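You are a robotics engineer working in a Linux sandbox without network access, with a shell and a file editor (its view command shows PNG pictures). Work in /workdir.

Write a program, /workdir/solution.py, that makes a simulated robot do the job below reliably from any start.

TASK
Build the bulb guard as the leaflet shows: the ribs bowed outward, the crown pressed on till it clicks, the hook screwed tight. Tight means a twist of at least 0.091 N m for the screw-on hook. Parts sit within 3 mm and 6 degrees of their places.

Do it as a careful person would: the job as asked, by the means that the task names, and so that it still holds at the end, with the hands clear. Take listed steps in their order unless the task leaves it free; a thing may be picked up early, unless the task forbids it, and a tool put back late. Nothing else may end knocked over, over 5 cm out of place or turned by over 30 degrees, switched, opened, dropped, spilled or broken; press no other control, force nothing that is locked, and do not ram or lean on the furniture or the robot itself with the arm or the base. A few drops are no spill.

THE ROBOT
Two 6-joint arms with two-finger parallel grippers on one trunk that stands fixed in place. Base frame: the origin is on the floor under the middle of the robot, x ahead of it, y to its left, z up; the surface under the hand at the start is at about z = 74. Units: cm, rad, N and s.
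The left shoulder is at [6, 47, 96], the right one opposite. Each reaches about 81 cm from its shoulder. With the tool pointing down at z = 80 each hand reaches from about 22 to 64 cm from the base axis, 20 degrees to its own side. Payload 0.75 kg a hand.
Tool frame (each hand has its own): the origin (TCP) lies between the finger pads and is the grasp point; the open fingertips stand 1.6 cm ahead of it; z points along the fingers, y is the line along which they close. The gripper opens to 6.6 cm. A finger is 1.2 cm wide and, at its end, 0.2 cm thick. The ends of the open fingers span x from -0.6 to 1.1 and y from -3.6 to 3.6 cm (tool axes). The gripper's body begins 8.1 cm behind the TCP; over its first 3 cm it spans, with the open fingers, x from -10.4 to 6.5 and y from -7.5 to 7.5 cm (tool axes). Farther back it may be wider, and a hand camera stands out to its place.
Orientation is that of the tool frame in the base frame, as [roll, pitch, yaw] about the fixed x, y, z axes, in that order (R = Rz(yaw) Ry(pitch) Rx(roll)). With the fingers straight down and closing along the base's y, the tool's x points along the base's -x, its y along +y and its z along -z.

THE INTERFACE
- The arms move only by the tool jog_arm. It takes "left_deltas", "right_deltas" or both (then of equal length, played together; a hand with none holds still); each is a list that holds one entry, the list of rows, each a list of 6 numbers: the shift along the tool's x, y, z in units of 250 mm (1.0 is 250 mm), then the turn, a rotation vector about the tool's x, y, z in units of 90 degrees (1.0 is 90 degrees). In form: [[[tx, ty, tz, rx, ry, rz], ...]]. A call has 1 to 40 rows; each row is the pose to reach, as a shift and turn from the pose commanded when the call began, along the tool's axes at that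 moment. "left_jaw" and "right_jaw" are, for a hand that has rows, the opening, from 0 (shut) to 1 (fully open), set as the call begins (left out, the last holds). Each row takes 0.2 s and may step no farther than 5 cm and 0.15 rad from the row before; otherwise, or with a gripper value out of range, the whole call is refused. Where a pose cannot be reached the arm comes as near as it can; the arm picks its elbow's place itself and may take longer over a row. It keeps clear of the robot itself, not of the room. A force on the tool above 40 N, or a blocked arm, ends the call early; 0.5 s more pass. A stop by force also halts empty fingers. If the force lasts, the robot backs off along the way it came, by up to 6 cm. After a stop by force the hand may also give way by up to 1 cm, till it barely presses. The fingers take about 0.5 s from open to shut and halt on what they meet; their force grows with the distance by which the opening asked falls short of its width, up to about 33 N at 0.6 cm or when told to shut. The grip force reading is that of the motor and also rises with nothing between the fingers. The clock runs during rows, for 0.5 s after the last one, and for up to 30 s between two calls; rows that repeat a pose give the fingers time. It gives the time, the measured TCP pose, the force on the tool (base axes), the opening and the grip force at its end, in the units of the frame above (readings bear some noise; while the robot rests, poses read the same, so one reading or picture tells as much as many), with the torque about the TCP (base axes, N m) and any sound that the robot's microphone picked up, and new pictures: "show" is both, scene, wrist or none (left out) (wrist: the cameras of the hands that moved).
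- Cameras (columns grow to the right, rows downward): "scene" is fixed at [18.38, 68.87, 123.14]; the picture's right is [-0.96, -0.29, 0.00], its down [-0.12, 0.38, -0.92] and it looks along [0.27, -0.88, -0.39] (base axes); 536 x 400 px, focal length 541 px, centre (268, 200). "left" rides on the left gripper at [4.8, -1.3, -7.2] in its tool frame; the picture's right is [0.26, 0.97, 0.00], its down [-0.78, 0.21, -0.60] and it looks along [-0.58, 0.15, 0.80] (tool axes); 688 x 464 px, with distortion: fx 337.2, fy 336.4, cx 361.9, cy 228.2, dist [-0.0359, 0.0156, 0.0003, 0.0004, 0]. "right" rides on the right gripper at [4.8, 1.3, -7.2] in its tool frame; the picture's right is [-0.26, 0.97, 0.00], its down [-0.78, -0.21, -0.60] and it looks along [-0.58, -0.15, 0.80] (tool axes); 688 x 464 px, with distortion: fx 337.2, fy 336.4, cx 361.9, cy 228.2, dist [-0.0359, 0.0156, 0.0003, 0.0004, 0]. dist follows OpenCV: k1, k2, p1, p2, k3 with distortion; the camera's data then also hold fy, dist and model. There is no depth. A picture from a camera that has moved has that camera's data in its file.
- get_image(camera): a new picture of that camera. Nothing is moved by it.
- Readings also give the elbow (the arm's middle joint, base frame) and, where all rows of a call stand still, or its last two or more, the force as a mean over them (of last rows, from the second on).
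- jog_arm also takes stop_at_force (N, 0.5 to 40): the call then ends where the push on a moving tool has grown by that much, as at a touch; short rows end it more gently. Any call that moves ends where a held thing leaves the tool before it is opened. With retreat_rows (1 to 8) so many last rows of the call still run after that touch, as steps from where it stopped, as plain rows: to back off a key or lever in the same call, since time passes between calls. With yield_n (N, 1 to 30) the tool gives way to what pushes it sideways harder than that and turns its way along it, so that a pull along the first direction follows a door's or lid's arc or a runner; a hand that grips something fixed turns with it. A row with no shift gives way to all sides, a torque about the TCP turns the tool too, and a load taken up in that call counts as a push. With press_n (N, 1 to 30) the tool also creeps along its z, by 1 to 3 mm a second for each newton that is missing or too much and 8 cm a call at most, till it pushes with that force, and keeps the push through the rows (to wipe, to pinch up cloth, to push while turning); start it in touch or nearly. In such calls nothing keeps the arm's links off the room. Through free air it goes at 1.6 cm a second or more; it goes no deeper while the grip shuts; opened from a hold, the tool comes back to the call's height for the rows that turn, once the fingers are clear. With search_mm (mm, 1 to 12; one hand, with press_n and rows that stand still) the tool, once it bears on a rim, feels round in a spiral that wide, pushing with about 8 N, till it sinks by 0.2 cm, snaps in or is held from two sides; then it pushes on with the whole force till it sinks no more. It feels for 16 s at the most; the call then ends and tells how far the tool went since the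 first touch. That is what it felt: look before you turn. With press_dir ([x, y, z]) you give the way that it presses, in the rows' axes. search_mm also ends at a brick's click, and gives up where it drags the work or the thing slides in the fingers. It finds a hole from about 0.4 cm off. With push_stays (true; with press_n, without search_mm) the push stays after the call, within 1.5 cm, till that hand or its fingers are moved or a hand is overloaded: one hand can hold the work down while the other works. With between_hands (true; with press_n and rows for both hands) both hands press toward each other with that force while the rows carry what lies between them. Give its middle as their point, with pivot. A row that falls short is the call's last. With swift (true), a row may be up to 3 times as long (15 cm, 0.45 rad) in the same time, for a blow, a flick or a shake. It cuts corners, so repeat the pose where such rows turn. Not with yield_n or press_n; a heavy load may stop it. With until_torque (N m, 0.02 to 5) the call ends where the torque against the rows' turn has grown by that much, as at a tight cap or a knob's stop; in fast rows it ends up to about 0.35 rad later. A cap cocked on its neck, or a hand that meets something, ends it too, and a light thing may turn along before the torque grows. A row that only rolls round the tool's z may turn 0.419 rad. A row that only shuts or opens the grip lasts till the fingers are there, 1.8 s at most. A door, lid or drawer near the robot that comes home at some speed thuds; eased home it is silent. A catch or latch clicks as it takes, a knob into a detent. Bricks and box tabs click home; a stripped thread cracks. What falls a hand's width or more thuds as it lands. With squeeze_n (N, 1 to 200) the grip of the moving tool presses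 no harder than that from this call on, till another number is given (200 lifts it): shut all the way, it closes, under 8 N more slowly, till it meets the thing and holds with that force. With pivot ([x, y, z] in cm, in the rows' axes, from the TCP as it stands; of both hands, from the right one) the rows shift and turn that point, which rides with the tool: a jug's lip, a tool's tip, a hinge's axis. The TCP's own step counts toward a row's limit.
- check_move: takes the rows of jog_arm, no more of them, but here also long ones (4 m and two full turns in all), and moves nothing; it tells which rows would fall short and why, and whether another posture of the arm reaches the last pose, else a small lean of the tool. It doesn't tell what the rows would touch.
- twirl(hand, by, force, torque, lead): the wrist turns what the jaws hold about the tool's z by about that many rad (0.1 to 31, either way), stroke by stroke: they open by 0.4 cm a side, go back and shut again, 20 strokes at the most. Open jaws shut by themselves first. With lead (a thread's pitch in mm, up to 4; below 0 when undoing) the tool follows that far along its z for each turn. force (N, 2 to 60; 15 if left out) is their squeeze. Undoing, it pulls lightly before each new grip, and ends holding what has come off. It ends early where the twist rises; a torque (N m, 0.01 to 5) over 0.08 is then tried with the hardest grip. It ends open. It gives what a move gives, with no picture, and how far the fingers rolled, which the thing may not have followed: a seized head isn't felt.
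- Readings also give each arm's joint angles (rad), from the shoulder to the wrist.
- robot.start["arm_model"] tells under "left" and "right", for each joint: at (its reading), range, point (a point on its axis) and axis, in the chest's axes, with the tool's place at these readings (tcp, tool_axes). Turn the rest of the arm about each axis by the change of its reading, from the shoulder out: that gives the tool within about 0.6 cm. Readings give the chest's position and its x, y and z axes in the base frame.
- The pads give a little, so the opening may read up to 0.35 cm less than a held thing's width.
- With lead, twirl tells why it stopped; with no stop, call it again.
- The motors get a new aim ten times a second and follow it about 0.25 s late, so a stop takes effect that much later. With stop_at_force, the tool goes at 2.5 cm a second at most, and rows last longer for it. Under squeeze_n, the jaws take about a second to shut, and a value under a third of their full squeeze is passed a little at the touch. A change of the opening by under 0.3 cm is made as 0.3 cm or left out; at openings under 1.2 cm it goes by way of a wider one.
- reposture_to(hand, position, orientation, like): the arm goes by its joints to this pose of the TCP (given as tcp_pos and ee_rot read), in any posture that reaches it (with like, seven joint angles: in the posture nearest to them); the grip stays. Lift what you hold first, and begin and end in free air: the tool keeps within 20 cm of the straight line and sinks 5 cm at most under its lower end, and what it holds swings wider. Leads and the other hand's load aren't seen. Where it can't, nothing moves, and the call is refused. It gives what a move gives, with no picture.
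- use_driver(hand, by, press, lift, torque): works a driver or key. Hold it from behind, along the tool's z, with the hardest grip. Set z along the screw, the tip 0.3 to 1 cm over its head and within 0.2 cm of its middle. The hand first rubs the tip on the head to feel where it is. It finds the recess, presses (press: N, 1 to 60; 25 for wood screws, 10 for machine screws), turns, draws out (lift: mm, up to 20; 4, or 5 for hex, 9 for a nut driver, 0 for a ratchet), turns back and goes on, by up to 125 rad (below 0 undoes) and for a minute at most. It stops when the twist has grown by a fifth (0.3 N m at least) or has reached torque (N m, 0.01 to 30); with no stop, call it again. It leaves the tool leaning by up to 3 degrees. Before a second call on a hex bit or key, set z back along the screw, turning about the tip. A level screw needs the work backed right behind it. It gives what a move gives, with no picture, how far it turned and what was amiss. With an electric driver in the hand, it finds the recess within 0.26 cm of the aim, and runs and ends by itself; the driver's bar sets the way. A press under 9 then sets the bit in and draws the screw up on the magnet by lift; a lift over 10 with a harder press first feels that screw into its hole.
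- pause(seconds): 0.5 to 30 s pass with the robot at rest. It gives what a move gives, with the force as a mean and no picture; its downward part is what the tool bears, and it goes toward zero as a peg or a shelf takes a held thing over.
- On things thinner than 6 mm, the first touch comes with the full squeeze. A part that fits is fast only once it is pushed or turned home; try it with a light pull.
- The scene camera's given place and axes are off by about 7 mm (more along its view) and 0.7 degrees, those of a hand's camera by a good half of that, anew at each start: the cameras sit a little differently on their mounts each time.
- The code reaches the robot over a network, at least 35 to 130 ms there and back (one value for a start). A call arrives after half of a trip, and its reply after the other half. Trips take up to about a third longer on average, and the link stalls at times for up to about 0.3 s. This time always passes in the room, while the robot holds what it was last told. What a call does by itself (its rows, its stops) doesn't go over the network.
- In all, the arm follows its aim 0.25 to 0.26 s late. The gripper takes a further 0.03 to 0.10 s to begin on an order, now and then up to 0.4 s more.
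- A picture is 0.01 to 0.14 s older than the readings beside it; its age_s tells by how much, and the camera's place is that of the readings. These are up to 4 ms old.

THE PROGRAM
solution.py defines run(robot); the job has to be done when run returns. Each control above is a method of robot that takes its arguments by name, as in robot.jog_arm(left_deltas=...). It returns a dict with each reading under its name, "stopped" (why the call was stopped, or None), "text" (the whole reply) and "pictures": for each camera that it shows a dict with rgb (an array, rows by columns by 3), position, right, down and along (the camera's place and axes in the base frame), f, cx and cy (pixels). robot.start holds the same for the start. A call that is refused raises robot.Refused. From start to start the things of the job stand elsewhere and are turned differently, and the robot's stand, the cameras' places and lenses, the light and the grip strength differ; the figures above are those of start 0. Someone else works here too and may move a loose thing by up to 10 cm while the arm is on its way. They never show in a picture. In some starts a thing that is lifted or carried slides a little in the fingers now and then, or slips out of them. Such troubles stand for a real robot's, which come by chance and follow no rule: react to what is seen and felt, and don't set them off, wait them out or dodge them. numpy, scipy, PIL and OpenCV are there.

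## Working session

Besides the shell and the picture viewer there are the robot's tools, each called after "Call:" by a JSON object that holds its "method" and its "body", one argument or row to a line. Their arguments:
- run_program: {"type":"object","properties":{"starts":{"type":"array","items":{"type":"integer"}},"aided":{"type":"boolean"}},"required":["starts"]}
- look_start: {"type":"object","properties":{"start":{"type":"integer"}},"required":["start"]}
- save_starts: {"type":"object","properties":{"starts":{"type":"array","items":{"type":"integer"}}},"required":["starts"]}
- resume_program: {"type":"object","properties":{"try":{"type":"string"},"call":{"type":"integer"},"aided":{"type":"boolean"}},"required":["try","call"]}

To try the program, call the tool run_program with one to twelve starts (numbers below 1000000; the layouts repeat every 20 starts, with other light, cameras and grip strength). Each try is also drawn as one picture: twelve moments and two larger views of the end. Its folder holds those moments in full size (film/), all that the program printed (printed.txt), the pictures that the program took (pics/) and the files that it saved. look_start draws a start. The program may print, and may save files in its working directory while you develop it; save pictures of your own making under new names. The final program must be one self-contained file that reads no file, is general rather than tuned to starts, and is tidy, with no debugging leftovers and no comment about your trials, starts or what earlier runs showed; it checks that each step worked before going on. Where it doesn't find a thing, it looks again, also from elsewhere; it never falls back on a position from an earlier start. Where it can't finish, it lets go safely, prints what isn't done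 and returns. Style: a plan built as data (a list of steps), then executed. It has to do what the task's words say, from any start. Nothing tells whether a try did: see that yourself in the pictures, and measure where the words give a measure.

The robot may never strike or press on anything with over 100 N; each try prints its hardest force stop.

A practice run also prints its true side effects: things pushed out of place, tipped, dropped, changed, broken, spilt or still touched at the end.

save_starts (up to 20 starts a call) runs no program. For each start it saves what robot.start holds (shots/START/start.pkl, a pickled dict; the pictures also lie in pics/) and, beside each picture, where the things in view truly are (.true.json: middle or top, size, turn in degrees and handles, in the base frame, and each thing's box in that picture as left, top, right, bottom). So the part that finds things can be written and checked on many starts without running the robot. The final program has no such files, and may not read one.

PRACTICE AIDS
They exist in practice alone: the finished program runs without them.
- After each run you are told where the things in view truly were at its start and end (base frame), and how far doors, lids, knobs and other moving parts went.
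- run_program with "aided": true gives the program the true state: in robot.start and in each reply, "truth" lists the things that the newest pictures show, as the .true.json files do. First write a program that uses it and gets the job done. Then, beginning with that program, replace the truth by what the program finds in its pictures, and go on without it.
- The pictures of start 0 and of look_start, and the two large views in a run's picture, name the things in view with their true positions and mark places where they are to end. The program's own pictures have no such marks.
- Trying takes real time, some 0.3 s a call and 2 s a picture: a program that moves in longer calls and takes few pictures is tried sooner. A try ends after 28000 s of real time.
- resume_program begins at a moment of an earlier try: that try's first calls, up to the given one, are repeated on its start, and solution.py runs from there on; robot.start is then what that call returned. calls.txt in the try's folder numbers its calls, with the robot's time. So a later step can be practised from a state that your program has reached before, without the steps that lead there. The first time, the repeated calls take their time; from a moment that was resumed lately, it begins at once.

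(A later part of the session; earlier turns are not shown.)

Call:
{"method": "run_program", "body": {
  "starts": [230,231,232,233,234,235,236,237,238,239],
  "aided": true
}}

```text
start 230: the program ran to its end; ended at 2406 s after 1195 calls; force stops 0; side effects: none; picture: runs/065_start230/film.png
truly, at the start (base frame, cm): guard collar middle [49.7, 1.3, 76.9], turned -90.0 degrees; holder bush middle [42.2, 14.3, 77.3], turned -90.0 degrees; curved guard rib middle [45.4, 21.8, 82.9], turned 0.0 degrees; curved guard rib middle [45.4, 28.0, 82.9], turned 0.0 degrees; curved guard rib middle [45.5, 34.2, 82.9], turned 0.0 degrees; curved guard rib middle [44.3, -19.2, 82.9], turned 0.0 degrees; curved guard rib middle [44.3, -25.4, 82.9], turned 0.0 degrees; curved guard rib middle [44.3, -31.6, 82.9], turned 0.0 degrees; guard hoop middle [57.2, 20.3, 76.8], turned -90.0 degrees; guard crown middle [58.1, -15.7, 77.7], turned -90.0 degrees; screw-on hook middle [42.6, -11.2, 78.9], turned -90.0 degrees; bulb guard jig board middle [49.7, 1.3, 75.6], turned -90.0 degrees
truly, at the end (base frame, cm): guard collar middle [39.6, -2.5, 76.9], turned -101.0 degrees; holder bush middle [39.5, -2.5, 77.7], turned 78.0 degrees; curved guard rib middle [43.7, -1.1, 83.2], turned 18.0 degrees; curved guard rib middle [40.3, 1.8, 83.2], turned 80.0 degrees; curved guard rib middle [36.3, 0.3, 83.2], turned 141.0 degrees; curved guard rib middle [42.8, -5.4, 83.2], turned -43.0 degrees; curved guard rib middle [38.7, -6.8, 83.2], turned -101.0 degrees; curved guard rib middle [35.5, -3.9, 83.2], turned -159.0 degrees; guard hoop middle [39.6, -2.5, 83.8], turned -152.0 degrees; guard crown middle [39.6, -2.5, 90.8], turned -44.0 degrees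; screw-on hook middle [39.5, -2.5, 94.3], turned -148.0 degrees
trace rib 1 left True 0.96 [-0.2   0.18 -0.24  0.82  1.1  -0.46] call 146
felt -0.04 [-0.13  0.01  0.46]
trace rib 3 left True 0.94 [-0.28 -0.19 -0.31 -0.9   1.45  0.23] call 321
M10@514 
PUSHED rib 6 -151.02977675645752
  radii [(29.0, 4.7), (89.0, 4.6), (148.0, 4.27), (-31.0, 4.44), (-90.0, 4.1), (-151.0, 4.12)]
   call 551 jog_arm stopped in row 1 (right hand): the held thing left the tool; c=m {}
trace crown right True 1.0 [ 0.04 -0.03 -1.89  0.61 -2.07 -0.84] call 552
trace crown right False 0.7 [0. 0. 0. 0. 0. 0.] call 555
press the crown on till it clicks: the crown has shifted in the fingers
found crown board [  8.34 -17.17  -0.03] 0.27 view 0
trace crown right True 0.97 [-0.01  0.01 -0.4   0.03  0.11 -0.56] call 584
trace crown right True 0.97 [ 0.06  0.07  0.    1.67 -1.97 -0.33] call 610
trace crown right True 0.98 [-0.01  0.1   0.03  2.38  0.04  0.07] call 629
trace crown right True 0.98 [ 0.03  0.1   0.02  2.43 -0.99 -0.28] call 649
press the crown on till it clicks: the crown did not click
trace crown right True 0.99 [ 0.11  0.07  0.06  2.   -3.64  0.2 ] call 708
trace crown right True 1.0 [-0.02 -0.09 -0.01 -3.06  0.29 -0.03] call 783
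trace crown right True 0.98 [-0.17 -0.14  0.03 -3.73  4.51  0.32] call 789
press the crown on till it clicks: the crown did not go over the ribs' tips
trace crown right True 0.96 [-0.02 -0.08  0.03 -2.11  0.24 -0.86] call 836
trace crown right True 0.98 [-0.11 -0.12  0.02 -3.88  2.88 -0.33] call 848
trace crown right True 0.98 [ 0.05  0.1   0.05  2.66 -1.7   0.4 ] call 874
   call 878 jog_arm None {'heard': 'snap'}
M11@889 found hook board [  1.21 -14.29   0.  ] 0.0 view 0
pull 1 0.09 2.98 2.94
M12@1026    call 1142 jog_arm stopped in row 14 (right hand): the torque grew by the amount asked; c=m {}
twists [0.1  0.16 0.16 0.18 0.16 0.17 0.18]
strokes 10 2.36
M13@1152 M14@1182   radii [(18.0, 4.33), (80.0, 4.36), (141.0, 4.33), (-43.0, 4.32), (-101.0, 4.39), (-159.0, 4.33)]
leans [ 0.45  0.42  0.21  0.03 -0.28 -0.01] [-0.06 -0.03  7.07] 0.43
M15@1194   radii [(18.0, 4.33), (80.0, 4.36), (141.0, 4.33), (-43.0, 4.32), (-101.0, 4.39), (-159.0, 4.33)]

start 231: the program ran to its end; ended at 1014 s after 614 calls; force stops 0; side effects: none; picture: runs/065_start231/film.png
truly, at the start (base frame, cm): guard collar middle [44.4, 1.3, 76.9], turned -91.0 degrees; holder bush middle [37.2, 14.5, 77.3], turned -91.0 degrees; curved guard rib middle [40.5, 21.9, 82.9], turned -1.0 degrees; curved guard rib middle [40.7, 28.1, 82.9], turned -1.0 degrees; curved guard rib middle [40.8, 34.3, 82.9], turned -1.0 degrees; curved guard rib middle [38.7, -19.0, 82.9], turned -1.0 degrees; curved guard rib middle [38.6, -25.2, 82.9], turned -1.0 degrees; curved guard rib middle [38.5, -31.4, 82.9], turned -1.0 degrees; guard hoop middle [52.3, 20.2, 76.8], turned -91.0 degrees; guard crown middle [52.6, -15.8, 77.7], turned -91.0 degrees; screw-on hook middle [37.2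, -11.1, 78.9], turned -91.0 degrees; bulb guard jig board middle [44.4, 1.3, 75.6], turned -91.0 degrees; bulb guard leaflet middle [76.1, 2.9, 87.3], turned -79.0 degrees
truly, at the end (base frame, cm): guard collar middle [34.5, 0.9, 76.9], turned -156.0 degrees; holder bush middle [34.5, 0.9, 77.7], turned -84.0 degrees; curved guard rib middle [38.8, 2.8, 83.1], turned 24.0 degrees; curved guard rib middle [35.0, 5.5, 83.1], turned 84.0 degrees; curved guard rib middle [30.8, 3.6, 83.1], turned 144.0 degrees; curved guard rib middle [44.4, -3.4, 77.8], turned -17.0 degrees; curved guard rib middle [38.3, -1.8, 83.1], turned -36.0 degrees; curved guard rib middle [34.0, -3.7, 83.1], turned -96.0 degrees; guard hoop middle [52.3, 20.2, 76.8], turned -91.0 degrees; guard crown middle [52.6, -15.8, 77.7], turned -91.0 degrees; screw-on hook middle [47.4, -7.9, 78.9], turned 119.0 degrees; bulb guard jig board middle [44.4, 1.3, 75.6], turned -91.0 degrees
trace rib 4 right True 0.92 [-0.08 -0.17 -0.04 -0.73  0.5   0.66] call 326
felt 0.22 [ 0.04 -0.1   0.09]
felt 1.73 [-0.1  -0.02  0.35]
trace rib 4 right False 0.7 [0. 0. 0. 0. 0. 0.] call 470
stand rib 4 of 6 in a slot, bowed outward: the rib 4 is not where it was let go
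found rib 4 board [-6.64 -2.38  0.19] 66.71 view 0
trace rib 5 right True 0.87 [ 0.02 -0.42 -0.02 -2.01  0.01  0.07] call 536
stand rib 6 of 6 in a slot, bowed outward: a fallen rib lies where no hand gets at it
stand rib 6 of 6 in a slot, bowed outward: a fallen rib lies where no hand gets at it
stand rib 6 of 6 in a slot, bowed outward: a fallen rib lies where no hand gets at it
stand rib 6 of 6 in a slot, bowed outward: a fallen rib lies where no hand gets at it
stand rib 6 of 6 in a slot, bowed outward: a fallen rib lies where no hand gets at it
stand rib 6 of 6 in a slot, bowed outward: a fallen rib lies where no hand gets at it
FAILED stand rib 6 of 6 in a slot, bowed outward

start 232: the program ran to its end; ended at 1407 s after 796 calls; force stops 0; side effects: none; picture: runs/065_start232/film.png
truly, at the start (base frame, cm): guard collar middle [47.6, 8.6, 76.9], turned -90.0 degrees; holder bush middle [40.2, 21.6, 77.3], turned -90.0 degrees; curved guard rib middle [43.4, 29.1, 82.9], turned 0.0 degrees; curved guard rib middle [43.4, 35.3, 82.9], turned 0.0 degrees; curved guard rib middle [43.5, 41.5, 82.9], turned 0.0 degrees; curved guard rib middle [42.2, -11.9, 82.9], turned 0.0 degrees; curved guard rib middle [42.1, -18.1, 82.9], turned 0.0 degrees; curved guard rib middle [42.1, -24.3, 82.9], turned 0.0 degrees; guard hoop middle [55.2, 27.5, 76.8], turned -90.0 degrees; guard crown middle [56.0, -8.5, 77.7], turned -90.0 degrees; screw-on hook middle [40.5, -3.9, 78.9], turned -90.0 degrees; bulb guard jig board middle [47.6, 8.6, 75.6], turned -90.0 degrees
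truly, at the end (base frame, cm): guard collar middle [38.2, 0.1, 76.9], turned -91.0 degrees; holder bush middle [38.2, 0.2, 77.7], turned -121.0 degrees; curved guard rib middle [42.0, 2.2, 83.2], turned 28.0 degrees; curved guard rib middle [38.2, 4.5, 83.2], turned 90.0 degrees; curved guard rib middle [34.4, 2.3, 83.2], turned 151.0 degrees; curved guard rib middle [41.9, -2.1, 83.2], turned -32.0 degrees; curved guard rib middle [38.0, -4.2, 83.2], turned -92.0 degrees; curved guard rib middle [34.4, -2.0, 83.2], turned -151.0 degrees; guard hoop middle [38.1, 0.1, 83.8], turned -154.0 degrees; guard crown middle [38.2, 0.1, 90.8], turned -62.0 degrees; screw-on hook middle [38.2, 0.1, 94.3], turned 14.0 degrees; bulb guard jig board middle [47.6, 8.6, 75.6], turned -90.0 degrees
trace rib 1 left True 0.97 [-0.11  0.24 -0.2   1.17  0.67  0.14] call 157
M10@498 
PUSHED rib 3 158.43821669609866
  radii [(37.0, 4.5), (96.0, 4.33), (157.0, 4.12), (-23.0, 4.57), (-83.0, 4.44), (-143.0, 4.22)]
   call 558 jog_arm None {'heard': 'snap'}
M11@564 found hook board [  5.99 -26.3    0.  ] 0.0 view 0
pull 0 0.56 3.0 3.0
M12@629    call 757 jog_arm stopped in row 18 (right hand): the torque grew by the amount asked; c=m {}
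twists [0.19 0.2  0.16 0.27]
strokes 10 2.33
M13@764 M14@783   radii [(28.0, 4.34), (90.0, 4.4), (151.0, 4.39), (-32.0, 4.3), (-92.0, 4.3), (-151.0, 4.34)]
leans [0.08 0.05 0.32 0.16 0.35 0.47] [-0.02  0.02  7.06] 0.05
M15@795   radii [(28.0, 4.34), (90.0, 4.4), (151.0, 4.39), (-32.0, 4.3), (-92.0, 4.3), (-151.0, 4.34)]

start 233: the program ran to its end; ended at 1278 s after 707 calls; force stops 0; side effects: none; picture: runs/065_start233/film.png
truly, at the start (base frame, cm): guard collar middle [43.8, -3.8, 76.9], turned -90.0 degrees; holder bush middle [36.3, 9.2, 77.3], turned -90.0 degrees; curved guard rib middle [39.5, 16.7, 82.9], turned 0.0 degrees; curved guard rib middle [39.5, 22.9, 82.9], turned 0.0 degrees; curved guard rib middle [39.5, 29.1, 82.9], turned 0.0 degrees; curved guard rib middle [38.5, -24.3, 82.9], turned 0.0 degrees; curved guard rib middle [38.4, -30.5, 82.9], turned 0.0 degrees; curved guard rib middle [38.4, -36.7, 82.9], turned 0.0 degrees; guard hoop middle [51.3, 15.2, 76.8], turned -90.0 degrees; guard crown middle [52.3, -20.8, 77.7], turned -90.0 degrees; screw-on hook middle [36.8, -16.3, 78.9], turned -90.0 degrees; bulb guard jig board middle [43.8, -3.8, 75.6], turned -90.0 degrees; bulb guard leaflet middle [74.5, 6.1, 87.3], turned -89.0 degrees
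truly, at the end (base frame, cm): guard collar middle [35.7, 0.8, 76.9], turned -37.0 degrees; holder bush middle [35.6, 0.7, 77.7], turned -97.0 degrees; curved guard rib middle [39.8, 2.4, 83.2], turned 22.0 degrees; curved guard rib middle [36.2, 5.1, 83.2], turned 84.0 degrees; curved guard rib middle [32.2, 3.4, 83.2], turned 143.0 degrees; curved guard rib middle [39.1, -1.9, 83.2], turned -39.0 degrees; curved guard rib middle [35.1, -3.5, 83.2], turned -98.0 degrees; curved guard rib middle [31.7, -0.9, 83.2], turned -157.0 degrees; guard hoop middle [35.7, 0.7, 83.8], turned -164.0 degrees; guard crown middle [35.7, 0.8, 90.8], turned -95.0 degrees; screw-on hook middle [35.7, 0.8, 94.3], turned -155.0 degrees; bulb guard jig board middle [43.8, -3.8, 75.6], turned -90.0 degrees
M10@415 
PUSHED rib 1 28.826761135416458
  radii [(27.0, 4.16), (88.0, 4.3), (148.0, 4.49), (-33.0, 4.27), (-93.0, 4.51), (-153.0, 4.65)]
   call 469 jog_arm None {'heard': 'snap'}
M11@475 found hook board [ -7.   -12.54   0.  ] 0.0 view 0
pull 0 0.65 3.08 3.09
M12@542    call 673 jog_arm stopped in row 11 (right hand): the torque grew by the amount asked; c=m {}
twists [0.19 0.18 0.34]
strokes 10 2.45
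M13@679 M14@694   radii [(22.0, 4.4), (84.0, 4.33), (143.0, 4.36), (-39.0, 4.34), (-98.0, 4.34), (-157.0, 4.35)]
leans [ 0.41  0.32 -0.1   0.35  0.08  0.21] [-0.01 -0.04  7.06] 0.29
M15@706   radii [(22.0, 4.4), (84.0, 4.33), (143.0, 4.36), (-39.0, 4.34), (-98.0, 4.34), (-157.0, 4.35)]

start 234: the program ran to its end; ended at 1482 s after 814 calls; force stops 0; side effects: none; picture: runs/065_start234/film.png
truly, at the start (base frame, cm): guard collar middle [49.5, 1.5, 76.9], turned -88.0 degrees; holder bush middle [41.5, 14.2, 77.3], turned -88.0 degrees; curved guard rib middle [44.4, 21.8, 82.9], turned 2.0 degrees; curved guard rib middle [44.2, 28.0, 82.9], turned 2.0 degrees; curved guard rib middle [44.0, 34.2, 82.9], turned 2.0 degrees; curved guard rib middle [45.0, -19.2, 82.9], turned 2.0 degrees; curved guard rib middle [45.3, -25.4, 82.9], turned 2.0 degrees; curved guard rib middle [45.5, -31.6, 82.9], turned 2.0 degrees; guard hoop middle [56.3, 20.7, 76.8], turned -88.0 degrees; guard crown middle [58.7, -15.2, 77.7], turned -88.0 degrees; screw-on hook middle [43.0, -11.3, 78.9], turned -88.0 degrees; bulb guard jig board middle [49.5, 1.5, 75.6], turned -88.0 degrees
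truly, at the end (base frame, cm): guard collar middle [39.4, -2.4, 76.9], turned -100.0 degrees; holder bush middle [39.5, -2.3, 77.7], turned 80.0 degrees; curved guard rib middle [43.5, -0.9, 83.2], turned 20.0 degrees; curved guard rib middle [40.2, 1.9, 83.2], turned 80.0 degrees; curved guard rib middle [36.1, 0.4, 83.2], turned 141.0 degrees; curved guard rib middle [42.7, -5.2, 83.2], turned -41.0 degrees; curved guard rib middle [38.7, -6.7, 83.2], turned -100.0 degrees; curved guard rib middle [35.4, -3.9, 83.2], turned -159.0 degrees; guard hoop middle [39.4, -2.4, 83.8], turned -155.0 degrees; guard crown middle [39.4, -2.4, 90.8], turned -100.0 degrees; screw-on hook middle [39.5, -2.4, 94.3], turned 11.0 degrees
trace hook right True 0.88 [ -0.04  -0.01   0.14  -0.23  -0.01 -21.93] call 49
trace rib 1 left True 0.93 [-0.01  0.19 -0.32  0.91  0.16 -0.12] call 155
M10@463 
PUSHED rib 1 36.999202379215255
  radii [(37.0, 4.14), (97.0, 4.33), (157.0, 4.44), (-24.0, 4.25), (-82.0, 4.53), (-143.0, 4.56)]
   call 553 jog_arm None {'heard': 'snap'}
M11@559 found hook board [  6.1 -26.4   0. ] 0.0 view 0
pull 1 0.48 3.04 3.04
M12@657    call 779 jog_arm stopped in row 11 (right hand): the torque grew by the amount asked; c=m {}
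twists [0.13 0.21 0.27 0.31]
strokes 10 2.34
M13@786 M14@801   radii [(20.0, 4.37), (80.0, 4.37), (141.0, 4.33), (-41.0, 4.33), (-100.0, 4.36), (-159.0, 4.27)]
leans [-0.25  0.17  0.22 -0.05  0.09  0.44] [-0.04 -0.04  7.05] 0.19
M15@813   radii [(20.0, 4.37), (80.0, 4.37), (141.0, 4.33), (-41.0, 4.33), (-100.0, 4.36), (-159.0, 4.27)]

start 235: the program ran to its end; ended at 1681 s after 827 calls; force stops 0; side effects: none; picture: runs/065_start235/film.png
truly, at the start (base frame, cm): guard collar middle [44.6, -9.1, 76.9], turned -89.0 degrees; holder bush middle [36.7, 3.8, 77.3], turned -89.0 degrees; curved guard rib middle [39.8, 11.3, 82.9], turned 1.0 degrees; curved guard rib middle [39.6, 17.5, 82.9], turned 1.0 degrees; curved guard rib middle [39.5, 23.7, 82.9], turned 1.0 degrees; curved guard rib middle [39.8, -29.7, 82.9], turned 1.0 degrees; curved guard rib middle [39.9, -35.9, 82.9], turned 1.0 degrees; curved guard rib middle [40.1, -42.1, 82.9], turned 1.0 degrees; guard hoop middle [51.6, 10.1, 76.8], turned -89.0 degrees; guard crown middle [53.5, -25.8, 77.7], turned -89.0 degrees; screw-on hook middle [37.9, -21.8, 78.9], turned -89.0 degrees; bulb guard jig board middle [44.6, -9.1, 75.6], turned -89.0 degrees; bulb guard leaflet middle [74.2, -10.6, 87.3], turned -90.0 degrees
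truly, at the end (base frame, cm): guard collar middle [39.6, 1.2, 76.9], turned -96.0 degrees; holder bush middle [39.6, 1.2, 77.7], turned -7.0 degrees; curved guard rib middle [43.6, 3.0, 83.2], turned 24.0 degrees; curved guard rib middle [40.1, 5.6, 83.2], turned 85.0 degrees; curved guard rib middle [36.1, 3.8, 83.2], turned 145.0 degrees; curved guard rib middle [43.1, -1.4, 83.2], turned -40.0 degrees; curved guard rib middle [39.2, -3.1, 83.2], turned -96.0 degrees; curved guard rib middle [35.6, -0.5, 83.2], turned -156.0 degrees; guard hoop middle [39.6, 1.3, 83.8], turned -156.0 degrees; guard crown middle [39.6, 1.2, 90.8], turned -127.0 degrees; screw-on hook middle [39.7, 1.2, 94.3], turned 7.0 degrees; bulb guard jig board middle [44.6, -9.1, 75.6], turned -89.0 degrees
leans [ 0.42 -2.23  1.68 -0.87 -0.92  0.31] gaps [0.09 0.55 0.03 0.13 0.12 0.08] [-0.09  0.08  6.96]
raise right rib 3 [-0.02 -0.06  0.41]
raise right rib 3 [ 0.05  0.05 -0.  ]
leans [ 0.14 -2.83  1.59 -0.54 -0.26  1.02] gaps [0.07 0.61 0.08 0.05 0.06 0.05] [-0.14  0.04  7.01]
raise right rib 3 [-0.05 -0.09  0.42]
raise right rib 3 [-0.07 -0.1  -0.  ]
leans [ 0.32  1.53  1.66 -0.58 -0.44  0.68] gaps [0.1  0.07 0.06 0.07 0.05 0.05] [-0.14  0.08  7.  ]
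M10@494    call 548 jog_arm None {'heard': 'snap'}
M11@554 found hook board [ -7.01 -12.54   0.  ] 0.0 view 0
trace hook right True 0.91 [ 0.08 -0.02  0.07 -0.81 -1.1   8.24] call 610
pull 0 0.59 3.12 3.12
M12@621    call 757 jog_arm stopped in row 18 (right hand): the torque grew by the amount asked; c=m {}
twists [0.13 0.17 0.18 0.24 0.31]
strokes 10 2.32
M13@765 M14@792 
PUSHED rib 5 -96.08428827710323
  radii [(24.0, 4.39), (85.0, 4.43), (145.0, 4.36), (-40.0, 4.36), (-96.0, 4.32), (-156.0, 4.35)]
leans [ 0.22  0.68  0.23 -0.09 -0.16 -0.  ] [-0.05  0.05  7.03] 0.28
M15@826   radii [(24.0, 4.39), (85.0, 4.43), (145.0, 4.36), (-40.0, 4.36), (-96.0, 4.32), (-156.0, 4.35)]

start 236: the program ran to its end; ended at 1750 s after 854 calls; force stops 0; side effects: none; picture: runs/065_start236/film.png
truly, at the start (base frame, cm): guard collar middle [42.7, -4.1, 76.9], turned -90.0 degrees; holder bush middle [35.2, 8.9, 77.3], turned -90.0 degrees; curved guard rib middle [38.4, 16.4, 82.9], turned 0.0 degrees; curved guard rib middle [38.5, 22.6, 82.9], turned 0.0 degrees; curved guard rib middle [38.5, 28.8, 82.9], turned 0.0 degrees; curved guard rib middle [37.3, -24.6, 82.9], turned 0.0 degrees; curved guard rib middle [37.3, -30.8, 82.9], turned 0.0 degrees; curved guard rib middle [37.3, -37.0, 82.9], turned 0.0 degrees; guard hoop middle [50.2, 14.9, 76.8], turned -90.0 degrees; guard crown middle [51.1, -21.1, 77.7], turned -90.0 degrees; screw-on hook middle [35.6, -16.6, 78.9], turned -90.0 degrees; bulb guard jig board middle [42.7, -4.1, 75.6], turned -90.0 degrees
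truly, at the end (base frame, cm): guard collar middle [35.4, -2.1, 76.9], turned -106.0 degrees; holder bush middle [35.4, -2.1, 77.7], turned -106.0 degrees; curved guard rib middle [39.6, -1.1, 83.2], turned 13.0 degrees; curved guard rib middle [36.5, 2.1, 83.2], turned 74.0 degrees; curved guard rib middle [32.3, 0.9, 83.2], turned 136.0 degrees; curved guard rib middle [38.3, -5.3, 83.2], turned -48.0 degrees; curved guard rib middle [34.1, -6.3, 83.2], turned -106.0 degrees; curved guard rib middle [31.1, -3.2, 83.2], turned -165.0 degrees; guard hoop middle [35.3, -2.1, 83.8], turned -162.0 degrees; guard crown middle [35.4, -2.1, 90.8], turned -105.0 degrees; screw-on hook middle [35.3, -2.1, 94.3], turned 175.0 degrees; bulb guard jig board middle [42.7, -4.1, 75.6], turned -90.0 degrees
M10@405    call 456 jog_arm None {'heard': 'snap'}
M11@462 found hook board [ -7.   -12.49   0.  ] 0.0 view 0
trace hook right True 0.82 [ -0.14   0.04   0.44  -2.38   0.96 -40.78] call 521
start the hook on the crown's stud: the right arm cannot reach [34. -2. 94.]
trace hook right True 0.8 [ -0.02  -0.03  -0.03 -15.79   9.4  -39.39] call 579
start the hook on the crown's stud: the right arm cannot reach [35. -2. 94.]
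askew [-0.   -0.03  1.37] 160.24
trace hook right False 0.7 [0. 0. 0. 0. 0. 0.] call 599
trace hook right False 0.7 [0. 0. 0. 0. 0. 0.] call 602
start the hook on the crown's stud: the hook has shifted in the fingers
trace hook right False 0.7 [0. 0. 0. 0. 0. 0.] call 607
found hook board [ 4.89 -4.91  0.  ] 0.0 view 0
found hook board [ 4.89 -4.9   0.  ] 0.0 view 0
pull 1 0.65 3.11 3.11
M12@675    call 783 jog_arm stopped in row 12 (right hand): the torque grew by the amount asked; c=m {}
twists [0.14 0.14 0.19 0.25 0.26]
strokes 10 2.32
M13@791 M14@822 
PUSHED rib 2 75.20639114604177
  radii [(13.0, 4.32), (74.0, 4.34), (136.0, 4.31), (-48.0, 4.32), (-106.0, 4.4), (-165.0, 4.44)]
leans [0.36 0.27 0.04 0.33 0.15 0.19] [ 0.   -0.02  7.05] 0.28
M15@853   radii [(13.0, 4.32), (74.0, 4.34), (136.0, 4.31), (-48.0, 4.32), (-106.0, 4.4), (-165.0, 4.44)]

start 237: the program ran to its end; ended at 1265 s after 690 calls; force stops 0; side effects: none; picture: runs/065_start237/film.png
truly, at the start (base frame, cm): guard collar middle [48.6, -5.7, 76.9], turned -88.0 degrees; holder bush middle [40.7, 7.1, 77.3], turned -88.0 degrees; curved guard rib middle [43.7, 14.7, 82.9], turned 2.0 degrees; curved guard rib middle [43.5, 20.9, 82.9], turned 2.0 degrees; curved guard rib middle [43.3, 27.1, 82.9], turned 2.0 degrees; curved guard rib middle [44.0, -26.3, 82.9], turned 2.0 degrees; curved guard rib middle [44.2, -32.5, 82.9], turned 2.0 degrees; curved guard rib middle [44.4, -38.7, 82.9], turned 2.0 degrees; guard hoop middle [55.5, 13.6, 76.8], turned -88.0 degrees; guard crown middle [57.7, -22.4, 77.7], turned -88.0 degrees; screw-on hook middle [42.0, -18.5, 78.9], turned -88.0 degrees; bulb guard jig board middle [48.6, -5.7, 75.6], turned -88.0 degrees
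truly, at the end (base frame, cm): guard collar middle [37.3, 0.6, 76.9], turned -149.0 degrees; holder bush middle [37.3, 0.5, 77.7], turned -149.0 degrees; curved guard rib middle [41.1, 2.8, 83.2], turned 31.0 degrees; curved guard rib middle [37.2, 4.9, 83.2], turned 92.0 degrees; curved guard rib middle [33.5, 2.6, 83.2], turned 154.0 degrees; curved guard rib middle [41.1, -1.6, 83.2], turned -30.0 degrees; curved guard rib middle [37.4, -3.8, 83.2], turned -89.0 degrees; curved guard rib middle [33.6, -1.7, 83.2], turned -148.0 degrees; guard hoop middle [37.3, 0.5, 83.8], turned -154.0 degrees; guard crown middle [37.3, 0.6, 90.8], turned -59.0 degrees; screw-on hook middle [37.3, 0.6, 94.3], turned -172.0 degrees; bulb guard jig board middle [48.6, -5.7, 75.6], turned -88.0 degrees
M10@398 Traceback (most recent call last):
  File "solution.py", line 31, in run
    if k==11 and seed%3==0: from_above(w,rng); radii(w)
                            ~~~~~~~~~~^^^^^^^
  File "solution.py", line 12, in from_above
    w.travel('left',at(4.6,2.5),0.0); w.look('left'); arm.move(at(4.6),pace=0.7); w.look('left')
    ~~~~~~~~^^^^^^^^^^^^^^^^^^^^^^^^
  File "/workdir/core.py", line 1132, in travel
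    raise Trouble(f"the {hand} arm cannot reach {np.round(goal[:3, 3])}")
core.Trouble: the left arm cannot reach [37. -5. 94.]
   call 452 jog_arm None {'heard': 'snap'}
M11@458 found hook board [ -7.01 -12.52   0.  ] 0.0 view 0
pull 1 0.64 3.07 3.06
M12@527    call 656 jog_arm stopped in row 12 (right hand): the torque grew by the amount asked; c=m {}
twists [0.18 0.28 0.3 ]
strokes 10 2.35
M13@662 M14@677   radii [(31.0, 4.39), (92.0, 4.3), (154.0, 4.29), (-30.0, 4.39), (-89.0, 4.4), (-148.0, 4.36)]
leans [0.14 0.27 0.23 0.05 0.26 0.22] [0.03 0.01 7.05] 0.21
M15@689   radii [(31.0, 4.39), (92.0, 4.3), (154.0, 4.29), (-30.0, 4.39), (-89.0, 4.4), (-148.0, 4.36)]

start 238: the program ran to its end; ended at 1294 s after 713 calls; force stops 0; side effects: none; picture: runs/065_start238/film.png
truly, at the start (base frame, cm): guard collar middle [43.4, 0.6, 76.9], turned -89.0 degrees; holder bush middle [35.7, 13.5, 77.3], turned -89.0 degrees; curved guard rib middle [38.8, 21.0, 82.9], turned 1.0 degrees; curved guard rib middle [38.7, 27.2, 82.9], turned 1.0 degrees; curved guard rib middle [38.6, 33.4, 82.9], turned 1.0 degrees; curved guard rib middle [38.4, -20.0, 82.9], turned 1.0 degrees; curved guard rib middle [38.5, -26.2, 82.9], turned 1.0 degrees; curved guard rib middle [38.6, -32.4, 82.9], turned 1.0 degrees; guard hoop middle [50.6, 19.7, 76.8], turned -89.0 degrees; guard crown middle [52.1, -16.3, 77.7], turned -89.0 degrees; screw-on hook middle [36.6, -12.1, 78.9], turned -89.0 degrees; bulb guard jig board middle [43.4, 0.6, 75.6], turned -89.0 degrees; bulb guard leaflet middle [76.2, 7.6, 87.3], turned -74.0 degrees
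truly, at the end (base frame, cm): guard collar middle [31.9, 3.1, 76.9], turned -150.0 degrees; holder bush middle [31.9, 3.0, 77.7], turned -91.0 degrees; curved guard rib middle [35.7, 5.3, 83.2], turned 30.0 degrees; curved guard rib middle [31.8, 7.4, 83.2], turned 92.0 degrees; curved guard rib middle [28.1, 5.2, 83.2], turned 152.0 degrees; curved guard rib middle [35.7, 0.8, 83.2], turned -32.0 degrees; curved guard rib middle [32.0, -1.3, 83.2], turned -89.0 degrees; curved guard rib middle [28.2, 0.8, 83.2], turned -149.0 degrees; guard hoop middle [31.9, 3.0, 83.8], turned 144.0 degrees; guard crown middle [31.9, 3.1, 90.8], turned -89.0 degrees; screw-on hook middle [31.9, 3.1, 94.3], turned -153.0 degrees; bulb guard jig board middle [43.4, 0.6, 75.6], turned -89.0 degrees
M10@420 
PUSHED rib 5 -83.94574822716363
  radii [(36.0, 4.5), (96.0, 4.63), (157.0, 4.57), (-22.0, 4.25), (-84.0, 4.22), (-144.0, 4.36)]
   call 483 jog_arm None {'heard': 'snap'}
M11@489 found hook board [ -7.   -12.52   0.  ] 0.0 view 0
pull 0 0.63 3.05 3.05
M12@553    call 680 jog_arm stopped in row 9 (right hand): the torque grew by the amount asked; c=m {}
twists [0.15 0.19 0.35]
strokes 10 2.31
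M13@686 M14@700   radii [(30.0, 4.39), (92.0, 4.3), (152.0, 4.34), (-32.0, 4.44), (-89.0, 4.4), (-149.0, 4.36)]
leans [0.3  0.4  0.27 0.41 0.47 0.34] [-0.03  0.04  7.07] 0.29
M15@712   radii [(30.0, 4.39), (92.0, 4.3), (152.0, 4.34), (-32.0, 4.44), (-89.0, 4.4), (-149.0, 4.36)]

start 239: the program ran to its end; ended at 1375 s after 748 calls; force stops 0; side effects: none; picture: runs/065_start239/film.png
truly, at the start (base frame, cm): guard collar middle [42.4, -2.9, 76.9], turned -91.0 degrees; holder bush middle [35.1, 10.3, 77.3], turned -91.0 degrees; curved guard rib middle [38.5, 17.7, 82.9], turned -1.0 degrees; curved guard rib middle [38.6, 23.9, 82.9], turned -1.0 degrees; curved guard rib middle [38.7, 30.1, 82.9], turned -1.0 degrees; curved guard rib middle [36.7, -23.3, 82.9], turned -1.0 degrees; curved guard rib middle [36.6, -29.5, 82.9], turned -1.0 degrees; curved guard rib middle [36.5, -35.7, 82.9], turned -1.0 degrees; guard hoop middle [50.2, 16.0, 76.8], turned -91.0 degrees; guard crown middle [50.6, -20.0, 77.7], turned -91.0 degrees; screw-on hook middle [35.2, -15.3, 78.9], turned -91.0 degrees; bulb guard jig board middle [42.4, -2.9, 75.6], turned -91.0 degrees
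truly, at the end (base frame, cm): guard collar middle [34.3, 1.3, 76.9], turned -114.0 degrees; holder bush middle [34.3, 1.3, 77.7], turned -111.0 degrees; curved guard rib middle [38.4, 1.6, 83.3], turned 6.0 degrees; curved guard rib middle [36.0, 5.3, 83.2], turned 71.0 degrees; curved guard rib middle [31.9, 4.6, 83.2], turned 127.0 degrees; curved guard rib middle [36.8, -2.1, 83.2], turned -53.0 degrees; curved guard rib middle [32.6, -2.7, 83.2], turned -116.0 degrees; curved guard rib middle [30.2, 0.8, 83.2], turned -173.0 degrees; guard hoop middle [34.6, 1.1, 83.8], turned 179.0 degrees; guard crown middle [34.3, 1.3, 90.8], turned -114.0 degrees; screw-on hook middle [34.3, 1.3, 94.3], turned 179.0 degrees; bulb guard jig board middle [42.4, -2.9, 75.6], turned -91.0 degrees
M10@457    call 498 jog_arm None {'heard': 'snap'}
M11@504 found hook board [ -6.99 -12.49   0.  ] 0.0 view 0
trace hook right True 0.88 [-0.07  0.04  0.13  1.37  0.21 17.59] call 562
pull 1 0.52 3.09 3.1
M12@570    call 697 jog_arm stopped in row 19 (right hand): the torque grew by the amount asked; c=m {}
twists [0.17 0.16 0.15 0.23 0.24]
strokes 10 2.34
M13@705 M14@720 Traceback (most recent call last):
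  File "solution.py", line 32, in run
    if k==15 and seed%3: from_side(w,rng)
                         ~~~~~~~~~^^^^^^^
  File "solution.py", line 23, in from_side
    for r in (5.8,5.3,4.9,4.75): arm.settle(apply(at(r),TIP),0.07)
                                 ~~~~~~~~~~^^^^^^^^^^^^^^^^^^^^^^^
  File "/workdir/core.py", line 864, in settle
    self.nudge(target, pace=0.5)
    ~~~~~~~~~~^^^^^^^^^^^^^^^^^^
  File "/workdir/core.py", line 858, in nudge
    return self.move(shift(*(target - at)) @ self.tool, **options)
           ~~~~~~~~~^^^^^^^^^^^^^^^^^^^^^^^^^^^^^^^^^^^^^^^^^^^^^^
  File "/workdir/core.py", line 849, in move
    raise Trouble(f"the {self.hand} arm cannot reach {np.round(goal[:3, 3])}")
core.Trouble: the right arm cannot reach [41. -5. 85.]
leans [ 0.08  0.27  0.   -0.38 -0.01 -0.48] [ 0.06 -0.01  7.09] 0.43
M15@747   radii [(6.0, 4.11), (71.0, 4.35), (127.0, 4.08), (-53.0, 4.22), (-116.0, 4.35), (-173.0, 4.13)]
```

```bash
cd /workdir; ls; ls runs | tail -15; wc -l src/*.py
```

```text
__pycache__
an1.py
an2.py
an3.py
ba.pkl
ba.py
bench.py
build.py
core.py
dbg.py
debug.txt
dev.py
dev2.py
e1.py
e2.py
e3.py
e4.py
e5.py
e6.py
ed.py
final.py
fing.pkl
fing.py
kin.py
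mont.py
my
pics
plot.py
res.sh
rp.sh
runs
shapes.py
shots
solution.py
src
start0
t1.py
t10.py
t11.py
t12.py
t13.py
t14.py
t15.py
t16.py
t17.py
t18.py
t19.py
t2.py
t20.py
t21.py
t22.py
t23.py
t24.py
t25.py
t26.py
t27.py
t28.py
t29.py
t3.py
t4.py
t5.py
t6.py
t7.py
t8.py
t9.py
tr.py
vis.py
zoom.py
063_start226
063_start227
063_start228
063_start229
064_start210
065_start230
065_start231
065_start232
065_start233
065_start234
065_start235
065_start236
065_start237
065_start238
065_start239
   244 src/a_geometry.py
   177 src/b_pictures.py
   291 src/c_belief.py
   204 src/d_arm.py
   229 src/e_cell.py
   410 src/f_hands.py
   569 src/g_job.py
    40 src/h_plan.py
  2164 total
```

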